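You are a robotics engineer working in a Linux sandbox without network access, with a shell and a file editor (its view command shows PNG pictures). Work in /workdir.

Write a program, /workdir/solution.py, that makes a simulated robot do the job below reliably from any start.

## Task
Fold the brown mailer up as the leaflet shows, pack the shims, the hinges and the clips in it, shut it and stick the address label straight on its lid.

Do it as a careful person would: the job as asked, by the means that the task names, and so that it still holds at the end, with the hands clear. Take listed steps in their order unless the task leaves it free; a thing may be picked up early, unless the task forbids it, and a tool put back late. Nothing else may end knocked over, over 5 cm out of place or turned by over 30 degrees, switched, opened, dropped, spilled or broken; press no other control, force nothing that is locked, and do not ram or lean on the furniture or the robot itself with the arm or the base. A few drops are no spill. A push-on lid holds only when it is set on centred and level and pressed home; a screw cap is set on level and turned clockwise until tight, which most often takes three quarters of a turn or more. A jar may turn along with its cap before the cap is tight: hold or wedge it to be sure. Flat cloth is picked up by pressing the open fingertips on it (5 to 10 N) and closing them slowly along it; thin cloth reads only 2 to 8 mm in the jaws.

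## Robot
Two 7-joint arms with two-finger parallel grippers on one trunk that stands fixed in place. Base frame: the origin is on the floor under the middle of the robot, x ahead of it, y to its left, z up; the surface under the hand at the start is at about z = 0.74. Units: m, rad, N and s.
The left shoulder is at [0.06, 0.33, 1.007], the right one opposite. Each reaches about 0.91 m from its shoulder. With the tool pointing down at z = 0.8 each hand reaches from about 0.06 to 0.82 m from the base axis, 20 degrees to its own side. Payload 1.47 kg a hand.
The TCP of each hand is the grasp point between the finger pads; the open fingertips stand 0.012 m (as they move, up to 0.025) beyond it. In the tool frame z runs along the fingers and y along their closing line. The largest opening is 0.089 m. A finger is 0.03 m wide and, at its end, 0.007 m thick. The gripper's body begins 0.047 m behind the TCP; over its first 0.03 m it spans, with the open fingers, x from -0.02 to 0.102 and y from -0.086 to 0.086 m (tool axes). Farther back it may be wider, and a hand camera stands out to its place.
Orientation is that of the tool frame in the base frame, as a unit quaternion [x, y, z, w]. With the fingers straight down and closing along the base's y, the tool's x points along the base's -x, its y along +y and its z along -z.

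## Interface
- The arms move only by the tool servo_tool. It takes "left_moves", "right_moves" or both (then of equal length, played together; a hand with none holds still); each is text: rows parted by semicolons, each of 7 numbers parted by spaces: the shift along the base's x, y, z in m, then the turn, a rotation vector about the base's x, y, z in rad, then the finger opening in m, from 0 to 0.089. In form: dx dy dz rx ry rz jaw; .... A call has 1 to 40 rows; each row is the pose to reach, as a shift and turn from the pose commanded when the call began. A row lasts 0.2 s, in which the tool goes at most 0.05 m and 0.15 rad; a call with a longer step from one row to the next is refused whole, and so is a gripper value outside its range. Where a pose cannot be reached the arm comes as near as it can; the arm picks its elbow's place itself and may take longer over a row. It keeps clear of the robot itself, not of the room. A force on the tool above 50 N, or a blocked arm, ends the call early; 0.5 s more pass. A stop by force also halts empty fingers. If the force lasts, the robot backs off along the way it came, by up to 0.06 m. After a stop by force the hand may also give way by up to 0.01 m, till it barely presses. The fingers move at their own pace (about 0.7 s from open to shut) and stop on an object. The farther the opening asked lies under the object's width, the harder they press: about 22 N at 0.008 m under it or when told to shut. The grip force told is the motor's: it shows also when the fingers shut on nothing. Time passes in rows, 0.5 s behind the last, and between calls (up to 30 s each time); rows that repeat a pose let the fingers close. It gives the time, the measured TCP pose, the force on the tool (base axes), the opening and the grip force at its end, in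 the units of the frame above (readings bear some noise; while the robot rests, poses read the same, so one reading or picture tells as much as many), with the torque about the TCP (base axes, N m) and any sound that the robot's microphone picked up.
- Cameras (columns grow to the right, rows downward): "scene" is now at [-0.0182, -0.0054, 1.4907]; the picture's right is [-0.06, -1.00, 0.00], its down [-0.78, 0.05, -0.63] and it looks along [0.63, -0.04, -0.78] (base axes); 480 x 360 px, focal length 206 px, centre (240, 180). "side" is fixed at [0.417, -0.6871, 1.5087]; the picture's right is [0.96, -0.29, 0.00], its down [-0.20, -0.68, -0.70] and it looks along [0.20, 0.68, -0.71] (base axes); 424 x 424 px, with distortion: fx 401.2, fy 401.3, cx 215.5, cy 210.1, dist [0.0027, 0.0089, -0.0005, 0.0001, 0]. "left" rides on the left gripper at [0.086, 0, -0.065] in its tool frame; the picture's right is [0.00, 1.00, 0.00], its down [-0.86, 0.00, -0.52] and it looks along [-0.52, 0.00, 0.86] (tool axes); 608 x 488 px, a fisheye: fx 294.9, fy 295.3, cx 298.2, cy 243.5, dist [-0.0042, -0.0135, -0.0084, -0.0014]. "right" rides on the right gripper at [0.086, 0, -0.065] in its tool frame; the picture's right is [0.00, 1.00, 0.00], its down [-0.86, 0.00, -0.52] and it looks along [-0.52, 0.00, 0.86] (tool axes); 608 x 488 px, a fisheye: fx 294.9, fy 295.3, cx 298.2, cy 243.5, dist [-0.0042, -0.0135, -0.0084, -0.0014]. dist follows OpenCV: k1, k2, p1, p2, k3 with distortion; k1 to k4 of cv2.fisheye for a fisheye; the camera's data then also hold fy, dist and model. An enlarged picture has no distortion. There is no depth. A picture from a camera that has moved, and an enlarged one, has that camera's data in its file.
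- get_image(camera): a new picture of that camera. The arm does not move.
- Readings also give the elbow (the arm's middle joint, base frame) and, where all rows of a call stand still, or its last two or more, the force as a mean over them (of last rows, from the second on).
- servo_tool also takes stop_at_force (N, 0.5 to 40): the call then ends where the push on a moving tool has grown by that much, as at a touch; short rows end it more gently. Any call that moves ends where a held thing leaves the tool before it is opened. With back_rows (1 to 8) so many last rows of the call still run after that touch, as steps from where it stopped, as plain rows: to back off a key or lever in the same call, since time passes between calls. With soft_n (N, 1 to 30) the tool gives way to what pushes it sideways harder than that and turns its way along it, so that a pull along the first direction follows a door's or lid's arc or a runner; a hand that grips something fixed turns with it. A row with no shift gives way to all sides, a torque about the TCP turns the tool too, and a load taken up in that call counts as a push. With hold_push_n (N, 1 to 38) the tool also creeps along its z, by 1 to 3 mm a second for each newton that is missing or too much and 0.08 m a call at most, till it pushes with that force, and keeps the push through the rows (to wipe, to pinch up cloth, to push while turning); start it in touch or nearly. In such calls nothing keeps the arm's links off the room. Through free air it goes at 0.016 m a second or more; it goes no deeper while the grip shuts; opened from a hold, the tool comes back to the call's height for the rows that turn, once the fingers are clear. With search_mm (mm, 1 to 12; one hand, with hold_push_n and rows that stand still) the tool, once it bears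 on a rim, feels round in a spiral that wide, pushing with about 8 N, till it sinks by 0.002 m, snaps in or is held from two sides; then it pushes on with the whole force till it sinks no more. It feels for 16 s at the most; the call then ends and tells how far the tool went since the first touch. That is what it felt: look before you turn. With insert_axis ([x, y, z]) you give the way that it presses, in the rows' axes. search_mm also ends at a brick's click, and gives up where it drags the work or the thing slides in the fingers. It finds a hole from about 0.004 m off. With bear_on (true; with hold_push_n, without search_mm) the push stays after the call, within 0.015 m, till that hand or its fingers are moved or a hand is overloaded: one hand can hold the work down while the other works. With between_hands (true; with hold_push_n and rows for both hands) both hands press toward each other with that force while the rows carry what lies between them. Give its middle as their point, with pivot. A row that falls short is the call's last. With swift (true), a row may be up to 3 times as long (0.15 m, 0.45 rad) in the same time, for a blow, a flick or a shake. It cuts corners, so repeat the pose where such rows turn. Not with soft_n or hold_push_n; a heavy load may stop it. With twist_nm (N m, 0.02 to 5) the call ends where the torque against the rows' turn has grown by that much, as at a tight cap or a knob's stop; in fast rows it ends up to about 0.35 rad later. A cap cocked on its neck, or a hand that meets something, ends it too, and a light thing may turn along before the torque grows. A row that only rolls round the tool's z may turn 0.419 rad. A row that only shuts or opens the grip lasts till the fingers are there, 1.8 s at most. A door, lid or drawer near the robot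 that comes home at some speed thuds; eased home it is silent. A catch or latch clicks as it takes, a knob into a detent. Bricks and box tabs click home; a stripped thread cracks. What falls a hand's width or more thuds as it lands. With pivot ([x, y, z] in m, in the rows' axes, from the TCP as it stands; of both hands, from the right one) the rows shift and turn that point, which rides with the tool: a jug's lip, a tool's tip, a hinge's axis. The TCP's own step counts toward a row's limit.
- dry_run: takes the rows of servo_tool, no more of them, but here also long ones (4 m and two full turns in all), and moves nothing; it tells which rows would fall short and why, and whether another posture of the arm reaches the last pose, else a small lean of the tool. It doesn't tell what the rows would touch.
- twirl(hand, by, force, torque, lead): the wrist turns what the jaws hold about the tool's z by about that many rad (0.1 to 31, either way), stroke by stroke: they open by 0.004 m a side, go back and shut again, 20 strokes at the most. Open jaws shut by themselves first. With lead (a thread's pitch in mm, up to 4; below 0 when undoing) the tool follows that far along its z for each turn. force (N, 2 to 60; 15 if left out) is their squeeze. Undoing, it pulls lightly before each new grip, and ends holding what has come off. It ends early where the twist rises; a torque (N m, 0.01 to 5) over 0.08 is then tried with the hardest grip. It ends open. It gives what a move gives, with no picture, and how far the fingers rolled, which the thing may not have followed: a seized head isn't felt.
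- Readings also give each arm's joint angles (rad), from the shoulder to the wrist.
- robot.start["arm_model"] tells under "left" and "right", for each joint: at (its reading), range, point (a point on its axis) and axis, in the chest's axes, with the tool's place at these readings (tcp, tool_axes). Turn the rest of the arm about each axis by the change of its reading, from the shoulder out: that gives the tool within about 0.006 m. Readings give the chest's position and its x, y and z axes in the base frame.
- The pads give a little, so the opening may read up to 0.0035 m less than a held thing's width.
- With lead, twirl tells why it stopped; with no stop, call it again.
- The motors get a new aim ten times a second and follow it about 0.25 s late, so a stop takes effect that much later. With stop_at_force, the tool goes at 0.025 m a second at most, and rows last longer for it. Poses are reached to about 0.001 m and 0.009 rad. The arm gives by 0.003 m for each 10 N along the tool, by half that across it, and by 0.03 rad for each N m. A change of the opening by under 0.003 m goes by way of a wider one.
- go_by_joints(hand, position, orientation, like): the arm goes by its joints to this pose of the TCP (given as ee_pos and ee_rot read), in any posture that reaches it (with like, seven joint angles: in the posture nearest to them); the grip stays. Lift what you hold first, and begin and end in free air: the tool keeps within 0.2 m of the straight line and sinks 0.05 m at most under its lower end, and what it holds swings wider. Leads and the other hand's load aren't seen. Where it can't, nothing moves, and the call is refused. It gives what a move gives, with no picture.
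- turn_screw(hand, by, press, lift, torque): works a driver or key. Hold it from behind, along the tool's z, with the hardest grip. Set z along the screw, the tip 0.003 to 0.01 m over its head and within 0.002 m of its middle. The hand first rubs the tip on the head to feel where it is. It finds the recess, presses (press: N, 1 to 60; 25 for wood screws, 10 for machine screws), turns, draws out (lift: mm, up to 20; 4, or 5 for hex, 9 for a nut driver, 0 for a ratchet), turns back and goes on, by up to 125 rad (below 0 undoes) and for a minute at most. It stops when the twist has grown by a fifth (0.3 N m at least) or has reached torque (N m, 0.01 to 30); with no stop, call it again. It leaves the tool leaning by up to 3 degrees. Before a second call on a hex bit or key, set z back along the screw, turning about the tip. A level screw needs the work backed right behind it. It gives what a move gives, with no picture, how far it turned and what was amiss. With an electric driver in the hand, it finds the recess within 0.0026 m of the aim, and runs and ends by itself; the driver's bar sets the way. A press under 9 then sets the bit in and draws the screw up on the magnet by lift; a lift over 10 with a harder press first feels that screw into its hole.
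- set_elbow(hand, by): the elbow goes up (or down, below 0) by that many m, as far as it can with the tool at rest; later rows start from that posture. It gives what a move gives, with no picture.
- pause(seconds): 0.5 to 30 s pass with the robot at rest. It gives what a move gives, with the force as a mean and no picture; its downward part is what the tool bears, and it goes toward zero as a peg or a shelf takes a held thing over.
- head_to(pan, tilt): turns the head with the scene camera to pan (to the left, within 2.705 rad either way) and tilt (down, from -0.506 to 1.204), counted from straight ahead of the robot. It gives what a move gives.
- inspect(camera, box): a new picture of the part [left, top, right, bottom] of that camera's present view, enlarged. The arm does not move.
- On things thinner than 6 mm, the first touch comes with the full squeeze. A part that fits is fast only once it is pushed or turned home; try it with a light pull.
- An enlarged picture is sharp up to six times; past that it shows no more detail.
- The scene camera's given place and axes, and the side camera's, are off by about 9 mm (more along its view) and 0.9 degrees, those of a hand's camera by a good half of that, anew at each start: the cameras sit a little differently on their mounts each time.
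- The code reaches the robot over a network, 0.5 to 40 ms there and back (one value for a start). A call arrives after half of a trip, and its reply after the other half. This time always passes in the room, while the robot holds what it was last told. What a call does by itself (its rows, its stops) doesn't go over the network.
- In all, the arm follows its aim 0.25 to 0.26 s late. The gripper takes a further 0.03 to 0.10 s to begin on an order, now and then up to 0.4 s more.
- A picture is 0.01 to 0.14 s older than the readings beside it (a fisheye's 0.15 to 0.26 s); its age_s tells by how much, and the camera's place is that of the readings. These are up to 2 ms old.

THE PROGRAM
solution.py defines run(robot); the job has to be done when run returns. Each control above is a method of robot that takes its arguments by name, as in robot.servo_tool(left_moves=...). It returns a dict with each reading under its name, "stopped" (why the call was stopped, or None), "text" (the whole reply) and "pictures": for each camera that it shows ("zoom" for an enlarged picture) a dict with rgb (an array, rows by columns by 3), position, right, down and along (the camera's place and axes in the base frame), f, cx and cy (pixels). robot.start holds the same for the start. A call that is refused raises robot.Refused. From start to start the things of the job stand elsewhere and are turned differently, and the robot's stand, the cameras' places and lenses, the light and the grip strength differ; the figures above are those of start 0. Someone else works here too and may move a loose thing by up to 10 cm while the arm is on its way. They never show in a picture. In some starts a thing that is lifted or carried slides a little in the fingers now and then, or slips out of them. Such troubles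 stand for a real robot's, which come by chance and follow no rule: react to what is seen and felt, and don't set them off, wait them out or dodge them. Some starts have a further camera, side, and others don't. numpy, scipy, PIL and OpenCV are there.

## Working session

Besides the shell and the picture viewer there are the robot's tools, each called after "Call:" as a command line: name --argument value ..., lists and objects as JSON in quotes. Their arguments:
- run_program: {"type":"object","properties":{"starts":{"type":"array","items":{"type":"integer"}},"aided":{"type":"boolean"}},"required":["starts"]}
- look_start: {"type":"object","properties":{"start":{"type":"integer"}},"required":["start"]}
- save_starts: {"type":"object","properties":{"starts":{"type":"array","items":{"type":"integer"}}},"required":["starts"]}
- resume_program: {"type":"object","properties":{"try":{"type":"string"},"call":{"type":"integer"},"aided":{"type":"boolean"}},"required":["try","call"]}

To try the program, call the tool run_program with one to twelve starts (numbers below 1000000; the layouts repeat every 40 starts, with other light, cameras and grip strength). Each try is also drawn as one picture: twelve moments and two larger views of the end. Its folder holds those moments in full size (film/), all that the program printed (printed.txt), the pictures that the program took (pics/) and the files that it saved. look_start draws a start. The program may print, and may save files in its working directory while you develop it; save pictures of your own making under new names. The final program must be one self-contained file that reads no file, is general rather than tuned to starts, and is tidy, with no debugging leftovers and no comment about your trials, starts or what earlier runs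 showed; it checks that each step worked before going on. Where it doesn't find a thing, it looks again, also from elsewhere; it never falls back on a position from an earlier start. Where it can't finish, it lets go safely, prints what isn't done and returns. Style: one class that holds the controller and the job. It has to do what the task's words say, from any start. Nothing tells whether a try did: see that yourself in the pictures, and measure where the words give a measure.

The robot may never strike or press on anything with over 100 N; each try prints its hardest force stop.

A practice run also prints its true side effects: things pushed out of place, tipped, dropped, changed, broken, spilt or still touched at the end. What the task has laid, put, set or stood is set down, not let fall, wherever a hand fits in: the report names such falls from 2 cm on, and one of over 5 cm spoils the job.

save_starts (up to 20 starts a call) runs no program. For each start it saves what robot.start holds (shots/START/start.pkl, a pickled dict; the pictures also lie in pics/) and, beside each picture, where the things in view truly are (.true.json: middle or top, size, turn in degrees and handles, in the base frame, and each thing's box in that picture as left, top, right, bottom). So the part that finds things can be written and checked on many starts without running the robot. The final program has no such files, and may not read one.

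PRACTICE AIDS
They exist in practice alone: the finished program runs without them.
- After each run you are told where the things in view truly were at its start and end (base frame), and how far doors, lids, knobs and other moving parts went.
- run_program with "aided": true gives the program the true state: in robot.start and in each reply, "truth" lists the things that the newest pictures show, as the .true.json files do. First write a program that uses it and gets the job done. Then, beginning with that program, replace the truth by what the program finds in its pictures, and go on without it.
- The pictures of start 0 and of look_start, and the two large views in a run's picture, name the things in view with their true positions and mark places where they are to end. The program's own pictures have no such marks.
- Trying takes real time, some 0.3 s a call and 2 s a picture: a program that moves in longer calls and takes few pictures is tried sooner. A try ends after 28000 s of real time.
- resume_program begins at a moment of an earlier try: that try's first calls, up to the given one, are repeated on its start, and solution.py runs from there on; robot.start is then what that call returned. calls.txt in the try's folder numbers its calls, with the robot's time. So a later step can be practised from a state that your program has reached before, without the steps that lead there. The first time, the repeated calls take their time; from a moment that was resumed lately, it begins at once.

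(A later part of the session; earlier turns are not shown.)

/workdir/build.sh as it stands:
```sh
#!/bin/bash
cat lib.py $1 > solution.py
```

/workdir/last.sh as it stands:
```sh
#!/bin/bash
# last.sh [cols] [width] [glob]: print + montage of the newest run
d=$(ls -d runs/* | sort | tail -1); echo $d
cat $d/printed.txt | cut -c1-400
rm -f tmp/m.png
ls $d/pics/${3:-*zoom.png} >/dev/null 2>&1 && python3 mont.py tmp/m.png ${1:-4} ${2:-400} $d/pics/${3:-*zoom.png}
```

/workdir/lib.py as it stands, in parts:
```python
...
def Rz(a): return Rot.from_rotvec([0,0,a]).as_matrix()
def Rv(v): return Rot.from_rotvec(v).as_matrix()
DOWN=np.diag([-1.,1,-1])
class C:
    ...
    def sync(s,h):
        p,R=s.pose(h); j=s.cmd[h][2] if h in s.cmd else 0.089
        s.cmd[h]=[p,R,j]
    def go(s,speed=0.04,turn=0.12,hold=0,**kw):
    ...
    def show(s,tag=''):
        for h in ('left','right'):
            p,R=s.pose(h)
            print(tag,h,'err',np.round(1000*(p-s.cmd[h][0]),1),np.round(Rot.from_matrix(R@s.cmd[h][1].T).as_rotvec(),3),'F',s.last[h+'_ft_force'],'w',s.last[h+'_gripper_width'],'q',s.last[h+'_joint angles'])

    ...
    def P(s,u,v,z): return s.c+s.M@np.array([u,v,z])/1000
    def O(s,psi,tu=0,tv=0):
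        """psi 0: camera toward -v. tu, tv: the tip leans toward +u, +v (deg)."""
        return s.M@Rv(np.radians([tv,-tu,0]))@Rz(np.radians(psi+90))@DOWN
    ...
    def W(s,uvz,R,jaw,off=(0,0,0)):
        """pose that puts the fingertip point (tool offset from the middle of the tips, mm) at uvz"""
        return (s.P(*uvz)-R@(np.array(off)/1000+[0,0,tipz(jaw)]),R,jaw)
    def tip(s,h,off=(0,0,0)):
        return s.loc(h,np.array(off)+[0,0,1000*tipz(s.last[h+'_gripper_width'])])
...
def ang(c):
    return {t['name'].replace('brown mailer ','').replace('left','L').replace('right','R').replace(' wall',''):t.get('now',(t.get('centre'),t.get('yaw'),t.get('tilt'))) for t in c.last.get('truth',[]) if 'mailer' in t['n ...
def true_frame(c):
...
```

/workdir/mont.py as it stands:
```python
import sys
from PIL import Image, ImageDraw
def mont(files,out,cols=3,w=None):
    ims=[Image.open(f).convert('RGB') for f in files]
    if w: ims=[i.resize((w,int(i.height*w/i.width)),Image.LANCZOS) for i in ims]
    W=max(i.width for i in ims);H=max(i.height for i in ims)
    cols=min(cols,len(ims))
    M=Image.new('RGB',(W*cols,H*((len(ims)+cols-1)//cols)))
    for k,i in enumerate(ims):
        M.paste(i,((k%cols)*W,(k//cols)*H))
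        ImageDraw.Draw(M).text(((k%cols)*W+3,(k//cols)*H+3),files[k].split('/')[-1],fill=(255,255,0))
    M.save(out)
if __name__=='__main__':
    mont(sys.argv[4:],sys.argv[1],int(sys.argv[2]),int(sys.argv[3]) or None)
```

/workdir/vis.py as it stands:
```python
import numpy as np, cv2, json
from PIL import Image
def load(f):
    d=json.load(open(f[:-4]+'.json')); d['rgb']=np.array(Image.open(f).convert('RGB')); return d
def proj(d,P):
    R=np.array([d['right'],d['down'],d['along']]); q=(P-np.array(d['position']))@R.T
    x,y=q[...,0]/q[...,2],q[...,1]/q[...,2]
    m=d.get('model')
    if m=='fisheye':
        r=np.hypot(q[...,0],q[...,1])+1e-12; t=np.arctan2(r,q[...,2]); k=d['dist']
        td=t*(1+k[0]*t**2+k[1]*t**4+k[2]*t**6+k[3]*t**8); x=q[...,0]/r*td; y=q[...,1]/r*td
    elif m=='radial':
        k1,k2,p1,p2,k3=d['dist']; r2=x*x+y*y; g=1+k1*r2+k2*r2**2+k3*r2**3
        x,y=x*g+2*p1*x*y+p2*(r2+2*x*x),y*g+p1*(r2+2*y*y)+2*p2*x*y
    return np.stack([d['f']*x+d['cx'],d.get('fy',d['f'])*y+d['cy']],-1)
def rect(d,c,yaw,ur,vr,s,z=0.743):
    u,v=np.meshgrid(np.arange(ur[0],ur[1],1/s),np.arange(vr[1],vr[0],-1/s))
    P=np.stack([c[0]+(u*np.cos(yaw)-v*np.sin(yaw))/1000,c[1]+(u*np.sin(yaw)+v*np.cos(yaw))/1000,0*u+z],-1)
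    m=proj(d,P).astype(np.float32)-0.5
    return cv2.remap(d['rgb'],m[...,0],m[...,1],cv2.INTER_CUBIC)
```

Call:
run_program --starts '[0,9,17]' --aided true

```text
start 0: the program ran to its end; ended at 23 s after 11 calls; force stops 0; side effects: parcel is still touched; picture: runs/010_start0/film.png
truly, at the start (base frame, m): brown mailer middle [0.518, -0.03, 0.741], turned -86.0 degrees; shims middle [0.638, 0.327, 0.748], turned 102.0 degrees; brown mailer inside top [0.522, -0.029, 0.743], turned -86.0 degrees; hinges middle [0.754, 0.154, 0.748], turned -61.0 degrees; clips middle [0.505, 0.257, 0.748], turned -161.0 degrees; address label middle [0.646, -0.402, 0.815], turned -117.0 degrees; brown mailer left inner wall middle [0.501, 0.182, 0.741], turned to 0.0 degrees (shut 90.0, open 0.0); brown mailer left wall top middle [0.504, 0.144, 0.741], turned to 0.0 degrees (shut 90.0, open 0.0); brown mailer left outer wall middle [0.507, 0.104, 0.741], turned to -0.0 degrees (shut 90.0, open 0.0); brown mailer left front ear middle [0.419, 0.083, 0.741], turned to -0.0 degrees (shut 90.0, open 0.0); brown mailer right front ear middle [0.437, -0.156, 0.741], turned to -0.0 degrees (shut 90.0, open 0.0); brown mailer left back ear middle [0.598, 0.096, 0.741], turned to 0.0 degrees (shut 90.0, open 0.0); brown mailer right outer wall middle [0.528, -0.164, 0.741], turned to -0.0 degrees (shut 90.0, open 0.0); brown mailer right wall top middle [0.531, -0.203, 0.741], turned to 0.0 degrees (shut 90.0, open 0.0); brown mailer front wall middle [0.427, -0.037, 0.741], turned to 0.0 degrees (shut 90.0, open 0.0); brown mailer right inner wall middle [0.534, -0.242, 0.741], turned to 0.0 degrees (shut 90.0, open 0.0)
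truly, at the end (base frame, m): brown mailer middle [0.52, -0.03, 0.741], turned -85.0 degrees; shims middle [0.638, 0.327, 0.748], turned 102.0 degrees; brown mailer inside top [0.524, -0.03, 0.743], turned -85.0 degrees; hinges middle [0.754, 0.154, 0.748], turned -61.0 degrees; clips middle [0.505, 0.257, 0.748], turned -161.0 degrees; address label middle [0.646, -0.402, 0.815], turned -117.0 degrees; brown mailer front wall middle [0.429, -0.038, 0.742], turned to 0.8 degrees (shut 90.0, open 0.0); brown mailer back wall middle [0.611, -0.023, 0.741], turned to 0.0 degrees (shut 90.0, open 0.0); brown mailer right front ear middle [0.439, -0.157, 0.742], turned to 0.0 degrees (shut 90.0, open 0.0); brown mailer left outer wall middle [0.509, 0.104, 0.742], turned to 0.0 degrees (shut 90.0, open 0.0); brown mailer left back ear middle [0.6, 0.096, 0.742], turned to 0.0 degrees (shut 90.0, open 0.0); brown mailer right outer wall middle [0.53, -0.165, 0.741], turned to 0.0 degrees (shut 90.0, open 0.0); brown mailer left front ear middle [0.42, 0.082, 0.742], turned to 0.0 degrees (shut 90.0, open 0.0); brown mailer right back ear middle [0.619, -0.143, 0.741], turned to 0.0 degrees (shut 90.0, open 0.0); brown mailer left wall top middle [0.506, 0.143, 0.742], turned to -0.0 degrees (shut 90.0, open 0.0); brown mailer lid middle [0.7, -0.016, 0.741], turned to -0.0 degrees (shut 90.0, open 0.0)
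truly, parts that move: brown mailer left inner wall turns from 90 (shut) to 0 (open) degrees: 0 at the start, 0 to 0 on the way, 0 at the end; brown mailer left wall top turns from 90 (shut) to 0 (open) degrees: 0 at the start, 0 to 0 on the way, -0 at the end; brown mailer left outer wall turns from 90 (shut) to 0 (open) degrees: -0 at the start, -0 to -0 on the way, 0 at the end; brown mailer left front ear turns from 90 (shut) to 0 (open) degrees: -0 at the start, -0 to -0 on the way, 0 at the end; brown mailer right front ear turns from 90 (shut) to 0 (open) degrees: -0 at the start, -0 to -0 on the way, 0 at the end; brown mailer left back ear turns from 90 (shut) to 0 (open) degrees: 0 at the start, 0 to 0 on the way, 0 at the end; brown mailer right outer wall turns from 90 (shut) to 0 (open) degrees: -0 at the start, -0 to -0 on the way, 0 at the end; brown mailer right wall top turns from 90 (shut) to 0 (open) degrees: 0 at the start, 0 to 0 on the way, 0 at the end
[ 0.7 16.1  4.8] [-2.2 -2.3  8.8]
6.4 [  30.  -133.1    0.7] [1.37 0.9  1.7 ] [-2.2 -2.3  8.8] {'brown mailer': ([0.519, -0.03, 0.741], -86.0, 0)}
7.9 [  30.3 -125.6    0.7] [-0.61 -2.46  1.8 ] [-2.1 -1.9  9.7] {'brown mailer': ([0.519, -0.03, 0.741], -86.0, 0)}
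10.4 [  30.  -114.4   34.1] [ 0.31  0.3  -0.27] [-0.9 -1.2  8.6] {'brown mailer': ([0.52, -0.03, 0.741], -85.0, 0)}
12.7 [ 30.  -84.8  50. ] [-0.21  0.3  -0.29] [-0.9 -1.   8.3] {'brown mailer': ([0.52, -0.03, 0.741], -85.0, 0)}
14.2 [  30.  -111.6   15.3] [ 0.15  0.59 -0.1 ] [-1.4 -0.8  8.5] {'brown mailer': ([0.52, -0.03, 0.741], -85.0, 0)}
16.9 [ 29.1 -57.9  58. ] [-0.21 -0.02  0.07] [-0.5 -0.4  9.4] {'brown mailer': ([0.52, -0.03, 0.741], -85.0, 0)}
18.6 [  29.2 -106.3   29. ] [ 0.47 -0.44  0.8 ] [-1.  -1.   9.1] {'brown mailer': ([0.52, -0.03, 0.741], -85.0, 0)}
22.8 [  29.3 -106.    29.4] [-0.01  0.28 -0.09] [-1.  -0.7  7.9] {'brown mailer': ([0.52, -0.03, 0.741], -85.0, 0)}

start 9: the program ran to its end; ended at 23 s after 11 calls; force stops 0; side effects: parcel is still touched; picture: runs/010_start9/film.png
truly, at the start (base frame, m): brown mailer middle [0.52, -0.072, 0.741], turned -85.0 degrees; shims middle [0.451, 0.306, 0.748], turned -119.0 degrees; brown mailer inside top [0.524, -0.072, 0.743], turned -85.0 degrees; hinges middle [0.624, 0.168, 0.748], turned 75.0 degrees; clips middle [0.644, 0.313, 0.748], turned 78.0 degrees; address label middle [0.488, -0.428, 0.815], turned -65.0 degrees; brown mailer right front ear middle [0.441, -0.199, 0.741], turned to -0.0 degrees (shut 90.0, open 0.0); brown mailer front wall middle [0.43, -0.08, 0.741], turned to 0.0 degrees (shut 90.0, open 0.0); brown mailer right outer wall middle [0.532, -0.206, 0.741], turned to -0.0 degrees (shut 90.0, open 0.0); brown mailer right wall top middle [0.536, -0.246, 0.741], turned to 0.0 degrees (shut 90.0, open 0.0); brown mailer right inner wall middle [0.539, -0.284, 0.741], turned to 0.0 degrees (shut 90.0, open 0.0); brown mailer right back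 ear middle [0.621, -0.184, 0.741], turned to 0.0 degrees (shut 90.0, open 0.0); brown mailer left front ear middle [0.42, 0.039, 0.741], turned to -0.0 degrees (shut 90.0, open 0.0); brown mailer back wall middle [0.612, -0.064, 0.741], turned to -0.0 degrees (shut 90.0, open 0.0); brown mailer left inner wall middle [0.502, 0.139, 0.741], turned to 0.0 degrees (shut 90.0, open 0.0); label feeder middle [0.532, -0.408, 0.777], turned -65.0 degrees
truly, at the end (base frame, m): brown mailer middle [0.523, -0.073, 0.741], turned -85.0 degrees; shims middle [0.451, 0.306, 0.748], turned -119.0 degrees; brown mailer inside top [0.527, -0.073, 0.743], turned -85.0 degrees; hinges middle [0.624, 0.168, 0.748], turned 75.0 degrees; clips middle [0.644, 0.313, 0.748], turned 78.0 degrees; address label middle [0.488, -0.428, 0.815], turned -65.0 degrees; brown mailer front wall middle [0.432, -0.081, 0.742], turned to 0.8 degrees (shut 90.0, open 0.0); brown mailer back wall middle [0.614, -0.065, 0.741], turned to 0.0 degrees (shut 90.0, open 0.0); brown mailer right front ear middle [0.443, -0.2, 0.742], turned to -0.0 degrees (shut 90.0, open 0.0); brown mailer left outer wall middle [0.511, 0.061, 0.741], turned to 0.0 degrees (shut 90.0, open 0.0); brown mailer left back ear middle [0.602, 0.054, 0.742], turned to 0.0 degrees (shut 90.0, open 0.0); brown mailer right outer wall middle [0.535, -0.207, 0.741], turned to 0.0 degrees (shut 90.0, open 0.0); brown mailer left front ear middle [0.423, 0.038, 0.742], turned to -0.0 degrees (shut 90.0, open 0.0); brown mailer right back ear middle [0.623, -0.185, 0.742], turned to 0.0 degrees (shut 90.0, open 0.0); brown mailer left wall top middle [0.508, 0.1, 0.742], turned to -0.0 degrees (shut 90.0, open 0.0); brown mailer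 lid middle [0.704, -0.058, 0.742], turned to -0.0 degrees (shut 90.0, open 0.0)
truly, parts that move: brown mailer right front ear turns from 90 (shut) to 0 (open) degrees: -0 at the start, -0 to -0 on the way, -0 at the end; brown mailer front wall turns from 90 (shut) to 0 (open) degrees: 0 at the start, 0 to 0.8 on the way, 0.8 at the end; brown mailer right outer wall turns from 90 (shut) to 0 (open) degrees: -0 at the start, -0 to -0 on the way, 0 at the end; brown mailer right wall top turns from 90 (shut) to 0 (open) degrees: 0 at the start, 0 to 0 on the way, 0 at the end; brown mailer right inner wall turns from 90 (shut) to 0 (open) degrees: 0 at the start, 0 to 0 on the way, 0 at the end; brown mailer right back ear turns from 90 (shut) to 0 (open) degrees: 0 at the start, 0 to 0 on the way, 0 at the end; brown mailer left front ear turns from 90 (shut) to 0 (open) degrees: -0 at the start, -0 to -0 on the way, -0 at the end; brown mailer back wall turns from 90 (shut) to 0 (open) degrees: -0 at the start, -0 to -0 on the way, 0 at the end
[ 0.9 16.8  4.9] [-2.5 -3.1  9.4]
6.2 [  30.2 -133.4    0.7] [0.12 0.19 0.3 ] [-2.5 -3.1  9.4] {'brown mailer': ([0.522, -0.073, 0.741], -85.0, 0)}
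7.7 [  30.5 -125.2    0.5] [ 0.89 -1.73  0.68] [-1.5 -2.5  9.7] {'brown mailer': ([0.522, -0.073, 0.741], -85.0, 0)}
10.2 [  30.3 -114.4   34.6] [-0.17 -0.02  0.46] [-0.7 -0.7  8.7] {'brown mailer': ([0.523, -0.073, 0.741], -85.0, 0)}
12.6 [ 30.  -84.8  50.5] [-0.    0.31  0.25] [-1.3 -1.4  8.5] {'brown mailer': ([0.523, -0.073, 0.741], -85.0, 0)}
14.1 [  30.6 -111.5   15.2] [ 0.11  0.09 -0.2 ] [-0.4 -0.5  9.7] {'brown mailer': ([0.523, -0.073, 0.741], -85.0, 0)}
16.8 [ 30.6 -57.5  57.7] [ 0.42  0.21 -0.52] [-1.9 -0.8  9.1] {'brown mailer': ([0.523, -0.073, 0.741], -85.0, 0)}
18.5 [  30.  -105.1   29.6] [0.53 0.35 0.5 ] [-1.6 -0.8  9.4] {'brown mailer': ([0.523, -0.073, 0.741], -85.0, 0)}
22.8 [  30.2 -105.5   29.6] [ 0.13 -0.12  0.03] [-1.1  0.1  8.1] {'brown mailer': ([0.523, -0.073, 0.741], -85.0, 0)}

start 17: the program ran to its end; ended at 29 s after 11 calls; force stops 0; side effects: none; picture: runs/010_start17/film.png
truly, at the start (base frame, m): brown mailer middle [0.572, 0.043, 0.741], turned -93.0 degrees; shims middle [0.584, 0.37, 0.748], turned -163.0 degrees; brown mailer inside top [0.576, 0.043, 0.743], turned -93.0 degrees; hinges middle [0.718, 0.308, 0.748], turned 107.0 degrees; clips middle [0.794, 0.444, 0.748], turned 155.0 degrees; address label middle [0.516, -0.319, 0.815], turned -89.0 degrees; brown mailer right front ear middle [0.476, -0.072, 0.741], turned to -0.0 degrees (shut 90.0, open 0.0); brown mailer right outer wall middle [0.566, -0.091, 0.741], turned to -0.0 degrees (shut 90.0, open 0.0); brown mailer right wall top middle [0.564, -0.13, 0.741], turned to 0.0 degrees (shut 90.0, open 0.0); brown mailer front wall middle [0.481, 0.048, 0.741], turned to 0.0 degrees (shut 90.0, open 0.0); brown mailer right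 inner wall middle [0.562, -0.169, 0.741], turned to 0.0 degrees (shut 90.0, open 0.0); brown mailer right back ear middle [0.656, -0.08, 0.741], turned to 0.0 degrees (shut 90.0, open 0.0); label feeder middle [0.564, -0.319, 0.777], turned -89.0 degrees; brown mailer back wall middle [0.664, 0.039, 0.741], turned to -0.0 degrees (shut 90.0, open 0.0); brown mailer left front ear middle [0.488, 0.167, 0.741], turned to -0.0 degrees (shut 90.0, open 0.0); brown mailer left outer wall middle [0.579, 0.178, 0.741], turned to -0.0 degrees (shut 90.0, open 0.0)
truly, at the end (base frame, m): brown mailer middle [0.572, 0.043, 0.741], turned -93.0 degrees; shims middle [0.584, 0.37, 0.748], turned -163.0 degrees; brown mailer inside top [0.576, 0.043, 0.743], turned -93.0 degrees; hinges middle [0.718, 0.308, 0.748], turned 107.0 degrees; clips middle [0.794, 0.444, 0.748], turned 155.0 degrees; address label middle [0.516, -0.319, 0.815], turned -89.0 degrees; brown mailer front wall middle [0.481, 0.048, 0.741], turned to 0.0 degrees (shut 90.0, open 0.0); brown mailer right front ear middle [0.476, -0.072, 0.741], turned to -0.0 degrees (shut 90.0, open 0.0); brown mailer right outer wall middle [0.566, -0.091, 0.741], turned to -0.0 degrees (shut 90.0, open 0.0); brown mailer left front ear middle [0.488, 0.167, 0.741], turned to -0.0 degrees (shut 90.0, open 0.0); brown mailer right wall top middle [0.564, -0.13, 0.741], turned to 0.0 degrees (shut 90.0, open 0.0); brown mailer back wall middle [0.664, 0.039, 0.741], turned to -0.0 degrees (shut 90.0, open 0.0); brown mailer left outer wall middle [0.579, 0.178, 0.741], turned to -0.0 degrees (shut 90.0, open 0.0); brown mailer right inner wall middle [0.562, -0.169, 0.741], turned to 0.0 degrees (shut 90.0, open 0.0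); brown mailer right back ear middle [0.656, -0.08, 0.741], turned to 0.0 degrees (shut 90.0, open 0.0); brown mailer left wall top middle [0.581, 0.217, 0.741], turned to 0.0 degrees (shut 90.0, open 0.0)
truly, parts that move: brown mailer right front ear turns from 90 (shut) to 0 (open) degrees: -0 at the start, -0 to -0 on the way, -0 at the end; brown mailer right outer wall turns from 90 (shut) to 0 (open) degrees: -0 at the start, -0 to -0 on the way, -0 at the end; brown mailer right wall top turns from 90 (shut) to 0 (open) degrees: 0 at the start, 0 to 0 on the way, 0 at the end; brown mailer front wall turns from 90 (shut) to 0 (open) degrees: 0 at the start, 0 to 0 on the way, 0 at the end; brown mailer right inner wall turns from 90 (shut) to 0 (open) degrees: 0 at the start, 0 to 0 on the way, 0 at the end; brown mailer right back ear turns from 90 (shut) to 0 (open) degrees: 0 at the start, 0 to 0 on the way, 0 at the end; brown mailer back wall turns from 90 (shut) to 0 (open) degrees: -0 at the start, -0 to -0 on the way, -0 at the end; brown mailer left front ear turns from 90 (shut) to 0 (open) degrees: -0 at the start, -0 to -0 on the way, -0 at the end
STOP  ['left hand out of reach, approached as far as the arm can: row 4 (row 4: joint 7 at its end (1 is at the shoulder); short by 0.008 m and 0.035 rad)']
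STOP  ['left hand out of reach, approached as far as the arm can: row 1 (row 1: joint 7 at its end (1 is at the shoulder); short by 0.006 m and 0.035 rad)']
[-375.1 -137.8  249. ] [-0.1  0.2  0.5]
3.6 [130.6 -57.9 214.7] [ 0.03 -0.6   0.6 ] [-0.1  0.2  0.5] {'brown mailer': ([0.572, 0.043, 0.741], -93.0, 0)}
STOP  ['right hand out of reach, approached as far as the arm can: row 39 (row 39: joint 7 at its end (1 is at the shoulder); short by 0.004 m and 0.052 rad)']
20.5 [  31.4 -123.4    6.5] [ 0.05 -1.1   0.4 ] [0.3 0.9 0.3] {'brown mailer': ([0.572, 0.043, 0.741], -93.0, 0)}
STOP  ['right hand out of reach, approached as far as the arm can: row 1 (row 1: joint 7 at its end (1 is at the shoulder); short by 0.007 m and 0.087 rad)']
21.2 [  31.5 -123.9    6.4] [-0.01  0.2  -0.5 ] [-0.5 -0.7  0.2] {'brown mailer': ([0.572, 0.043, 0.741], -93.0, 0)}
STOP  ['right hand out of reach, approached as far as the arm can: row 1 (row 1: joint 7 at its end (1 is at the shoulder); short by 0.029 m and 0.087 rad)']
22.0 [  31.8 -123.8    7.2] [-0.09 -0.3   0.6 ] [0.5 0.2 0.8] {'brown mailer': ([0.572, 0.043, 0.741], -93.0, 0)}
STOP  ['right hand out of reach, approached as far as the arm can: row 1 (row 1: joint 7 at its end (1 is at the shoulder); short by 0.027 m and 0.052 rad)']
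22.7 [  32.6 -122.1    8.5] [-0.6  -0.03  0.1 ] [ 1.   0.1 -0.4] {'brown mailer': ([0.572, 0.043, 0.741], -93.0, 0)}
STOP  ['right hand out of reach, approached as far as the arm can: row 1 (row 1: joint 7 at its end (1 is at the shoulder); short by 0.012 m and 0.087 rad)']
23.5 [  32.4 -121.2    9.3] [ 0.83 -0.66 -0.5 ] [-0.1  0.5  0.3] {'brown mailer': ([0.572, 0.043, 0.741], -93.0, 0)}
STOP  ['right hand out of reach, approached as far as the arm can: row 1 (row 1: joint 7 at its end (1 is at the shoulder); short by 0.026 m and 0.035 rad)']
24.2 [  31.4 -120.4    9.8] [ 0.72 -0.47  0.1 ] [-0.1  0.8 -0.9] {'brown mailer': ([0.572, 0.043, 0.741], -93.0, 0)}
28.5 [  31.6 -120.4    9.8] [-0.13 -0.19  0.11] [ 0.7  0.1 -0.1] {'brown mailer': ([0.572, 0.043, 0.741], -93.0, 0)}
```

```bash
cd /workdir; cat > /tmp/a.py <<'E'
import pickle,numpy as np
for s in range(40):
    d=pickle.load(open(f'shots/{s}/start.pkl','rb'))
    print(s,d['left_joint angles'],d['right_joint angles'],np.round(d['left_ee_pos'],2),np.round(d['right_ee_pos'],2),d['chest position'][2],d['head pan, tilt'],int(d['pictures']['scene']['f'])) if s in (0,1,2,3,4,5,17,22,35) else None
import sys
print([ (s) for s in range(40) if pickle.load(open(f'shots/{s}/start.pkl','rb'))['left_joint angles'][6]>0])
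E
python3 /tmp/a.py
cat > e1.py <<'E'
def run(robot):
    c=C(robot)
    # left hand points to the right with its closing line along x; right camera looks down on it
    Rl=Rv([-1.0,0,0])@Rz(np.pi/2)@DOWN
    Rr=Rv([0,0.54,0])@DOWN
    c.go(left=[([0.40,0.2,0.95],Rz(np.pi/2)@DOWN,0.089),([0.36,0.02,0.82],Rl,0.089)],right=[([0.4,-0.2,1.05],DOWN,0),([0.36,-0.10,1.02],Rz(-np.pi/2)@DOWN,0)]); c.show()
    Rr=Rv([-0.2,0,0])@Rz(-np.pi/2)@DOWN
    for j in (0.089,0.05,0):
        c.go(left=(None,None,j),right=([0.36,-0.10,0.97],Rr,0),hold=4); c.show()
        robot.get_image(camera='right')
    robot.inspect(camera='right',box=[240,100,360,220])
    robot.inspect(camera='left',box=[250,250,350,350])
    c.go(left=(None,None,0.02),hold=4)
    robot.inspect(camera='left',box=[250,250,350,350])
E
./build.sh e1.py
```

```text
0 [0.599, -0.185, -0.25, 2.208, -0.051, 1.114, -2.766] [1.454, -0.328, -0.887, 2.084, -0.264, 1.279, -2.47] [0.45 0.19 0.98] [ 0.44 -0.15  1.02] 1.0069 [-0.065, 0.892] 206
1 [0.73, -0.26, -0.073, 1.972, -0.019, 1.429, -2.48] [1.3, -0.75, -0.714, 2.136, -0.464, 1.613, -2.426] [0.38 0.09 1.09] [ 0.38 -0.26  1.09] 1.007 [-0.162, 0.944] 179
2 [0.592, -0.55, -0.293, 2.25, -0.154, 1.424, -2.78] [1.454, -0.328, -0.866, 2.004, -0.253, 1.361, -2.471] [0.38 0.26 1.06] [ 0.44 -0.15  1.05] 1.007 [-0.115, 0.899] 232
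3 [1.136, -0.679, -0.648, 2.196, -0.389, 1.522, -2.517] [1.093, -0.379, -0.408, 2.094, -0.15, 1.398, -2.407] [0.38 0.26 1.07] [ 0.37 -0.12  1.07] 1.007 [-0.063, 0.876] 199
4 [-0.562, -0.265, -0.244, 2.176, -0.068, 1.225, 2.367] [0.525, -0.084, -0.003, 2.025, 0.0, 1.201, -2.618] [0.33 0.63 1.01] [ 0.45 -0.1   1.01] 1.0068 [-0.098, 0.894] 220
5 [1.321, -0.595, -1.009, 2.227, -0.515, 1.299, -2.59] [0.84, -0.325, -0.194, 2.061, -0.063, 1.4, -2.475] [0.45 0.29 0.99] [ 0.38 -0.11  1.07] 1.0071 [0.056, 0.738] 213
17 [-0.18, -0.349, -0.654, 2.019, -0.211, 1.407, 2.372] [0.468, -0.017, 0.098, 1.977, 0.002, 1.182, -2.576] [0.29 0.66 1.07] [ 0.46 -0.08  1.  ] 1.0071 [0.105, 0.82] 195
22 [0.653, -0.389, -0.272, 2.138, -0.105, 1.381, -2.721] [1.408, -0.524, -0.855, 2.182, -0.398, 1.34, -2.423] [0.41 0.21 1.06] [ 0.42 -0.19  1.02] 1.0069 [-0.035, 0.897] 230
35 [-0.531, -0.264, -0.021, 1.974, -0.005, 1.429, 2.592] [-1.025, -0.625, 0.834, 2.286, 0.463, 1.333, 2.73] [0.4  0.54 1.09] [ 0.42 -0.33  1.01] 1.0069 [-0.265, 0.918] 189
[4, 7, 11, 17, 23, 26, 32, 35, 37]
```

Call:
run_program --starts '[0]'

```text
start 0: the program ran to its end; ended at 14 s after 11 calls; force stops 0; side effects: none; picture: runs/011_start0/film.png
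truly, at the start (base frame, m): brown mailer middle [0.518, -0.03, 0.741], turned -86.0 degrees; shims middle [0.638, 0.327, 0.748], turned 102.0 degrees; brown mailer inside top [0.522, -0.029, 0.743], turned -86.0 degrees; hinges middle [0.754, 0.154, 0.748], turned -61.0 degrees; clips middle [0.505, 0.257, 0.748], turned -161.0 degrees; address label middle [0.646, -0.402, 0.815], turned -117.0 degrees; brown mailer left inner wall middle [0.501, 0.182, 0.741], turned to 0.0 degrees (shut 90.0, open 0.0); brown mailer left wall top middle [0.504, 0.144, 0.741], turned to 0.0 degrees (shut 90.0, open 0.0); brown mailer left outer wall middle [0.507, 0.104, 0.741], turned to -0.0 degrees (shut 90.0, open 0.0); brown mailer left front ear middle [0.419, 0.083, 0.741], turned to -0.0 degrees (shut 90.0, open 0.0); brown mailer right front ear middle [0.437, -0.156, 0.741], turned to -0.0 degrees (shut 90.0, open 0.0); brown mailer left back ear middle [0.598, 0.096, 0.741], turned to 0.0 degrees (shut 90.0, open 0.0); brown mailer right outer wall middle [0.528, -0.164, 0.741], turned to -0.0 degrees (shut 90.0, open 0.0); brown mailer right wall top middle [0.531, -0.203, 0.741], turned to 0.0 degrees (shut 90.0, open 0.0); brown mailer front wall middle [0.427, -0.037, 0.741], turned to 0.0 degrees (shut 90.0, open 0.0); brown mailer right inner wall middle [0.534, -0.242, 0.741], turned to 0.0 degrees (shut 90.0, open 0.0)
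truly, at the end (base frame, m): brown mailer middle [0.518, -0.03, 0.741], turned -86.0 degrees; shims middle [0.638, 0.327, 0.748], turned 102.0 degrees; brown mailer inside top [0.522, -0.029, 0.743], turned -86.0 degrees; hinges middle [0.754, 0.154, 0.748], turned -61.0 degrees; clips middle [0.505, 0.257, 0.748], turned -161.0 degrees; address label middle [0.646, -0.402, 0.815], turned -117.0 degrees; brown mailer left front ear middle [0.419, 0.083, 0.741], turned to -0.0 degrees (shut 90.0, open 0.0); brown mailer front wall middle [0.427, -0.037, 0.741], turned to 0.0 degrees (shut 90.0, open 0.0); brown mailer left outer wall middle [0.507, 0.104, 0.741], turned to -0.0 degrees (shut 90.0, open 0.0); brown mailer left wall top middle [0.504, 0.144, 0.741], turned to 0.0 degrees (shut 90.0, open 0.0); brown mailer right front ear middle [0.437, -0.156, 0.741], turned to -0.0 degrees (shut 90.0, open 0.0); brown mailer left inner wall middle [0.501, 0.182, 0.741], turned to 0.0 degrees (shut 90.0, open 0.0); brown mailer right outer wall middle [0.528, -0.164, 0.741], turned to -0.0 degrees (shut 90.0, open 0.0); brown mailer left back ear middle [0.598, 0.096, 0.741], turned to 0.0 degrees (shut 90.0, open 0.0); brown mailer back wall middle [0.609, -0.023, 0.741], turned to -0.0 degrees (shut 90.0, open 0.0); brown mailer right wall top middle [0.531, -0.203, 0.741], turned to 0.0 degrees (shut 90.0, open 0.0)
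truly, parts that move: brown mailer left inner wall turns from 90 (shut) to 0 (open) degrees: 0 at the start, 0 to 0 on the way, 0 at the end; brown mailer left wall top turns from 90 (shut) to 0 (open) degrees: 0 at the start, 0 to 0 on the way, 0 at the end; brown mailer left outer wall turns from 90 (shut) to 0 (open) degrees: -0 at the start, -0 to -0 on the way, -0 at the end; brown mailer left front ear turns from 90 (shut) to 0 (open) degrees: -0 at the start, -0 to -0 on the way, -0 at the end; brown mailer right front ear turns from 90 (shut) to 0 (open) degrees: -0 at the start, -0 to -0 on the way, -0 at the end; brown mailer left back ear turns from 90 (shut) to 0 (open) degrees: 0 at the start, 0 to 0 on the way, 0 at the end; brown mailer right outer wall turns from 90 (shut) to 0 (open) degrees: -0 at the start, -0 to -0 on the way, -0 at the end; brown mailer right wall top turns from 90 (shut) to 0 (open) degrees: 0 at the start, 0 to 0 on the way, 0 at the end
 left err [ 0.4 -0.3 -0.8] [-0.    -0.001 -0.001] F [0.2, 0.4, -1.3] w 0.0888 q [0.787, 0.134, -0.307, 2.599, 1.766, 0.899, -2.644]
 right err [-0.4 -0.6 -0.4] [ 0.003  0.    -0.003] F [0.3, -0.1, -0.1] w 0.0 q [1.082, -0.368, -0.37, 2.231, -0.136, 1.257, -0.792]
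 left err [ 0.2  0.1 -0.8] [-0.    -0.001 -0.001] F [0.3, 0.2, 0.1] w 0.0888 q [0.787, 0.133, -0.307, 2.601, 1.765, 0.899, -2.644]
 right err [ 0.  -0.4 -1.4] [ 0.003 -0.004  0.002] F [1.1, 0.0, 0.1] w 0.0 q [1.08, -0.215, -0.318, 2.234, -0.222, 1.255, -0.716]
 left err [ 0.2  0.1 -0.9] [-0.    -0.001 -0.001] F [-0.4, -0.5, -0.4] w 0.05 q [0.787, 0.133, -0.307, 2.601, 1.765, 0.899, -2.644]
 right err [ 0.  -0.5 -1.3] [ 0.003 -0.004  0.002] F [-0.2, 0.0, 0.4] w 0.0 q [1.08, -0.215, -0.318, 2.234, -0.222, 1.255, -0.716]
 left err [ 0.2  0.1 -0.9] [-0.    -0.001 -0.001] F [-0.3, -0.1, -0.1] w 0.0001 q [0.787, 0.133, -0.307, 2.601, 1.765, 0.899, -2.644]
 right err [ 0.  -0.5 -1.3] [ 0.003 -0.004  0.002] F [-0.3, -1.1, 0.3] w 0.0 q [1.08, -0.215, -0.318, 2.234, -0.222, 1.255, -0.716]
```

```bash
cd /workdir; d=$(ls -d runs/* | tail -1); python3 mont.py tmp/m.png 3 500 $(ls $d/pics/*.png | grep -v 000_)
```

```text
(no output)
```

View /workdir/tmp/m.png

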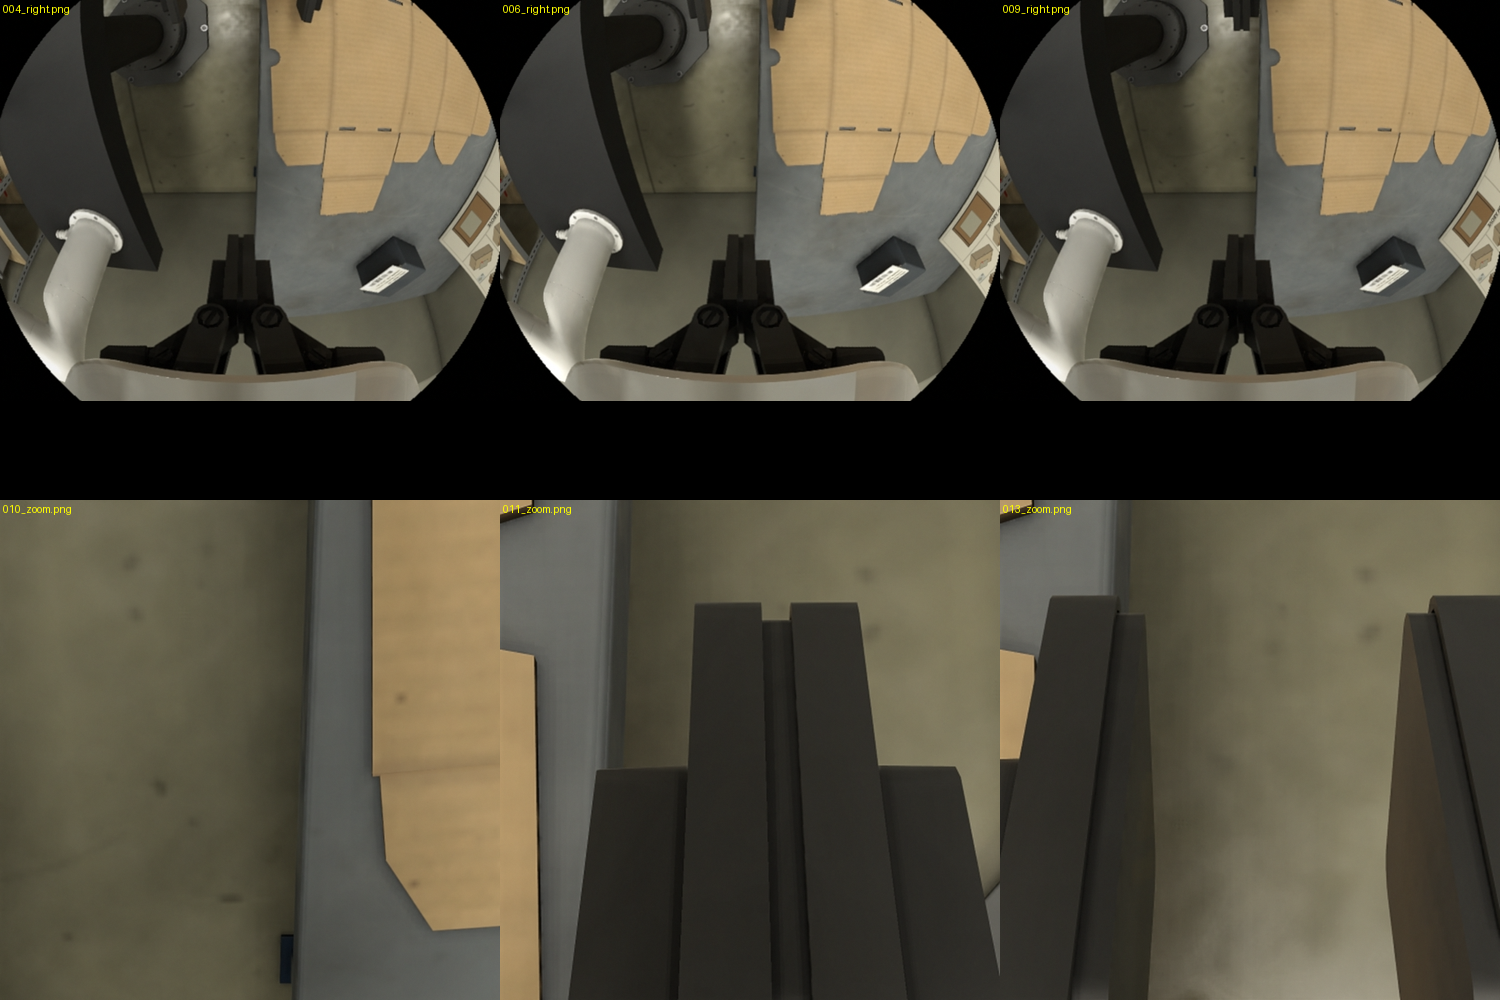

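```bash
cd /workdir; cat > e1.py <<'E'
def run(robot):
    c=C(robot); true_frame(c); P,O,W=c.P,c.O,c.W
    Rl=O(180,tu=30)
    c.go(left=[(P(-200,0,230),O(135),0),W((-60,15,60),Rl,0),W((0,15,20),Rl,0)],
         right=[(P(150,-60,230),O(-135),0),(P(150,-90,130),O(-270),0),(P(60,-140,50),O(-270),0)],turn=0.4,speed=0.1,swift=True)
    c.go(left=[W((0,15,10),Rl,0)])
    c.go(left=[W((0,15,7),Rl,0)],hold=5,hold_push_n=14,insert_axis=[0,0,-1],bear_on=True); print(c.tip('left'),c.F('left'),ang(c))
    v=c.M[:,1].tolist(); U=27
    for psi,tv,half,z0,F in ((-270,0,6.5,0,3),(-270,8,6.5,0.8,3),(-270,-8,6.5,-0.3,3),(-360,0,15,0,3),(-360,10,15,3.5,3)):
        R=O(psi,tv=tv); J=0
        off=R.T@c.M@Rv([np.radians(tv),0,0])@np.array([0,half,0])
        def rep(t): print(t,c.last['clock'],c.tip('right',off),np.round(c.M.T@c.last.get('right_mean force',c.last['right_ft_force']),2),ang(c))
        print(psi,tv)
        c.go(right=[W((U,-135,10),R,J,off),W((U,-131,z0+2),R,J,off),W((U,-131,z0),R,J,off)],turn=0.14); rep('down')
        c.go(right=W((U,-128,z0),R,J,off),speed=0.003,hold=4,hold_push_n=F,insert_axis=v); rep('push')
        v0=c.tip('right',off)[1]
        c.sync('right')
        c.go(right=[c.d('right',0,72-np.sqrt(72**2-z*z),z) for z in (1,2,4,6,9,12,15)],hold=2,hold_push_n=F,insert_axis=v); rep('lift')
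        c.sync('right')
        c.go(right=c.d('right',0,-12,0))
E
./build.sh e1.py
```

```text
(no output)
```

Call:
run_program --starts '[0]' --aided true

```text
start 0: the program ran to its end; ended at 37 s after 24 calls; force stops 0; side effects: parcel is still touched; picture: runs/012_start0/film.png
truly, at the start (base frame, m): brown mailer middle [0.518, -0.03, 0.741], turned -86.0 degrees; shims middle [0.638, 0.327, 0.748], turned 102.0 degrees; brown mailer inside top [0.522, -0.029, 0.743], turned -86.0 degrees; hinges middle [0.754, 0.154, 0.748], turned -61.0 degrees; clips middle [0.505, 0.257, 0.748], turned -161.0 degrees; address label middle [0.646, -0.402, 0.815], turned -117.0 degrees; brown mailer left inner wall middle [0.501, 0.182, 0.741], turned to 0.0 degrees (shut 90.0, open 0.0); brown mailer left wall top middle [0.504, 0.144, 0.741], turned to 0.0 degrees (shut 90.0, open 0.0); brown mailer left outer wall middle [0.507, 0.104, 0.741], turned to -0.0 degrees (shut 90.0, open 0.0); brown mailer left front ear middle [0.419, 0.083, 0.741], turned to -0.0 degrees (shut 90.0, open 0.0); brown mailer right front ear middle [0.437, -0.156, 0.741], turned to -0.0 degrees (shut 90.0, open 0.0); brown mailer left back ear middle [0.598, 0.096, 0.741], turned to 0.0 degrees (shut 90.0, open 0.0); brown mailer right outer wall middle [0.528, -0.164, 0.741], turned to -0.0 degrees (shut 90.0, open 0.0); brown mailer right wall top middle [0.531, -0.203, 0.741], turned to 0.0 degrees (shut 90.0, open 0.0); brown mailer front wall middle [0.427, -0.037, 0.741], turned to 0.0 degrees (shut 90.0, open 0.0); brown mailer right inner wall middle [0.534, -0.242, 0.741], turned to 0.0 degrees (shut 90.0, open 0.0)
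truly, at the end (base frame, m): brown mailer middle [0.521, -0.031, 0.741], turned -85.0 degrees; shims middle [0.638, 0.327, 0.748], turned 102.0 degrees; brown mailer inside top [0.525, -0.031, 0.743], turned -85.0 degrees; hinges middle [0.754, 0.154, 0.748], turned -61.0 degrees; clips middle [0.505, 0.257, 0.748], turned -161.0 degrees; address label middle [0.646, -0.402, 0.815], turned -117.0 degrees; brown mailer front wall middle [0.43, -0.039, 0.742], turned to 0.7 degrees (shut 90.0, open 0.0); brown mailer back wall middle [0.612, -0.024, 0.741], turned to 0.0 degrees (shut 90.0, open 0.0); brown mailer right front ear middle [0.441, -0.158, 0.742], turned to 0.0 degrees (shut 90.0, open 0.0); brown mailer left outer wall middle [0.51, 0.103, 0.742], turned to 0.0 degrees (shut 90.0, open 0.0); brown mailer left back ear middle [0.601, 0.096, 0.742], turned to 0.0 degrees (shut 90.0, open 0.0); brown mailer right outer wall middle [0.532, -0.165, 0.741], turned to 0.0 degrees (shut 90.0, open 0.0); brown mailer left front ear middle [0.421, 0.081, 0.742], turned to 0.0 degrees (shut 90.0, open 0.0); brown mailer right back ear middle [0.621, -0.143, 0.742], turned to 0.0 degrees (shut 90.0, open 0.0); brown mailer left wall top middle [0.506, 0.142, 0.742], turned to -0.0 degrees (shut 90.0, open 0.0); brown mailer lid middle [0.702, -0.016, 0.741], turned to -0.0 degrees (shut 90.0, open 0.0)
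truly, parts that move: brown mailer left inner wall turns from 90 (shut) to 0 (open) degrees: 0 at the start, 0 to 0 on the way, 0 at the end; brown mailer left wall top turns from 90 (shut) to 0 (open) degrees: 0 at the start, 0 to 0 on the way, -0 at the end; brown mailer left outer wall turns from 90 (shut) to 0 (open) degrees: -0 at the start, -0 to -0 on the way, 0 at the end; brown mailer left front ear turns from 90 (shut) to 0 (open) degrees: -0 at the start, -0 to -0 on the way, 0 at the end; brown mailer right front ear turns from 90 (shut) to 0 (open) degrees: -0 at the start, -0 to -0 on the way, 0 at the end; brown mailer left back ear turns from 90 (shut) to 0 (open) degrees: 0 at the start, 0 to 0 on the way, 0 at the end; brown mailer right outer wall turns from 90 (shut) to 0 (open) degrees: -0 at the start, -0 to -0 on the way, 0 at the end; brown mailer right wall top turns from 90 (shut) to 0 (open) degrees: 0 at the start, 0 to 0 on the way, 0 at the end
[ 1.2 16.   3.8] [-3.4 -3.  13.6] {'brown mailer': ([0.519, -0.031, 0.741], -86.0, 0)}
-270 0
down 7.8 [  26.8 -131.     0.2] [ 0.09 -0.11  1.1 ] {'brown mailer': ([0.52, -0.031, 0.741], -86.0, 0)}
push 9.3 [ 2.710e+01 -1.252e+02  1.000e-01] [ 0.93 -2.17  1.17] {'brown mailer': ([0.52, -0.031, 0.741], -86.0, 0)}
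lift 11.6 [  27.  -117.3   14.9] [-0.01 -0.27  0.08] {'brown mailer': ([0.52, -0.031, 0.741], -85.0, 0)}
-270 8
down 13.4 [  26.7 -132.2    1. ] [-1.49 -3.7   2.1 ] {'brown mailer': ([0.52, -0.031, 0.741], -85.0, 0)}
push 14.9 [  26.6 -133.2    0.8] [-0.13 -3.71  1.01] {'brown mailer': ([0.52, -0.031, 0.741], -85.0, 0)}
lift 17.2 [  27.  -123.2   15.6] [ 0.11 -0.21  0.03] {'brown mailer': ([0.52, -0.031, 0.741], -85.0, 0)}
-270 -8
down 19.2 [  27.  -131.2   -0.2] [ 0.36 -0.53  1.9 ] {'brown mailer': ([0.52, -0.031, 0.741], -85.0, 0)}
push 20.8 [  26.7 -124.9   -0.2] [-0.03 -2.26  0.61] {'brown mailer': ([0.52, -0.031, 0.741], -85.0, 0)}
lift 23.1 [  27.  -117.9   14.9] [-0.07  0.08  0.15] {'brown mailer': ([0.521, -0.031, 0.741], -85.0, 0)}
-360 0
down 27.1 [ 2.670e+01 -1.315e+02 -1.000e-01] [-0.5   0.04  0.4 ] {'brown mailer': ([0.521, -0.031, 0.741], -85.0, 0)}
push 28.6 [ 2.730e+01 -1.244e+02  1.000e-01] [ 0.56 -1.69  1.29] {'brown mailer': ([0.521, -0.031, 0.741], -85.0, 0)}
lift 30.9 [  27.2 -119.7   15.4] [-0.2   0.03  0.2 ] {'brown mailer': ([0.521, -0.031, 0.741], -85.0, 0)}
-360 10
down 32.9 [  27.1 -132.     2.4] [ 0.82  0.24 -0.6 ] {'brown mailer': ([0.521, -0.031, 0.741], -85.0, 0)}
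push 34.4 [  27.  -124.1    2.7] [-0.11 -1.54  0.63] {'brown mailer': ([0.521, -0.031, 0.741], -85.0, 0)}
lift 36.8 [  26.8 -117.8   18.2] [-0.1   0.1  -0.31] {'brown mailer': ([0.521, -0.031, 0.741], -85.0, 0)}
```

```bash
cd /workdir; ./last.sh | head -9
```

```text
runs/012_start0
[ 1.2 16.   3.8] [-3.4 -3.  13.6] {'brown mailer': ([0.519, -0.031, 0.741], -86.0, 0)}
-270 0
down 7.8 [  26.8 -131.     0.2] [ 0.09 -0.11  1.1 ] {'brown mailer': ([0.52, -0.031, 0.741], -86.0, 0)}
push 9.3 [ 2.710e+01 -1.252e+02  1.000e-01] [ 0.93 -2.17  1.17] {'brown mailer': ([0.52, -0.031, 0.741], -86.0, 0)}
lift 11.6 [  27.  -117.3   14.9] [-0.01 -0.27  0.08] {'brown mailer': ([0.52, -0.031, 0.741], -85.0, 0)}
-270 8
down 13.4 [  26.7 -132.2    1. ] [-1.49 -3.7   2.1 ] {'brown mailer': ([0.52, -0.031, 0.741], -85.0, 0)}
push 14.9 [  26.6 -133.2    0.8] [-0.13 -3.71  1.01] {'brown mailer': ([0.52, -0.031, 0.741], -85.0, 0)}
```

```bash
cd /workdir; cat > /tmp/a.py <<'E'
import sys; sys.path.insert(0,'/workdir')
from vis import *
tiles=[]
for s in range(40):
    d=load(f'shots/{s}/pics/000_scene.png')
    im=rect(d,[0,0],-np.pi/2,(-750,750),(150,1150),0.2,z=0.74).copy()
    for x in (400,600,800): im[int((1150-x)*0.2),::4]=(255,0,0)
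    im[::4,150]=(255,0,0)
    cv2.putText(im,str(s),(2,195),0,0.6,(255,255,0),2)
    tiles.append(im)
tiles+=[0*tiles[0]]*2
Image.fromarray(np.vstack([np.hstack(tiles[i:i+6]) for i in range(0,42,6)])).save('tmp/r.png')
E
python3 /tmp/a.py
```

```text
(no output)
```

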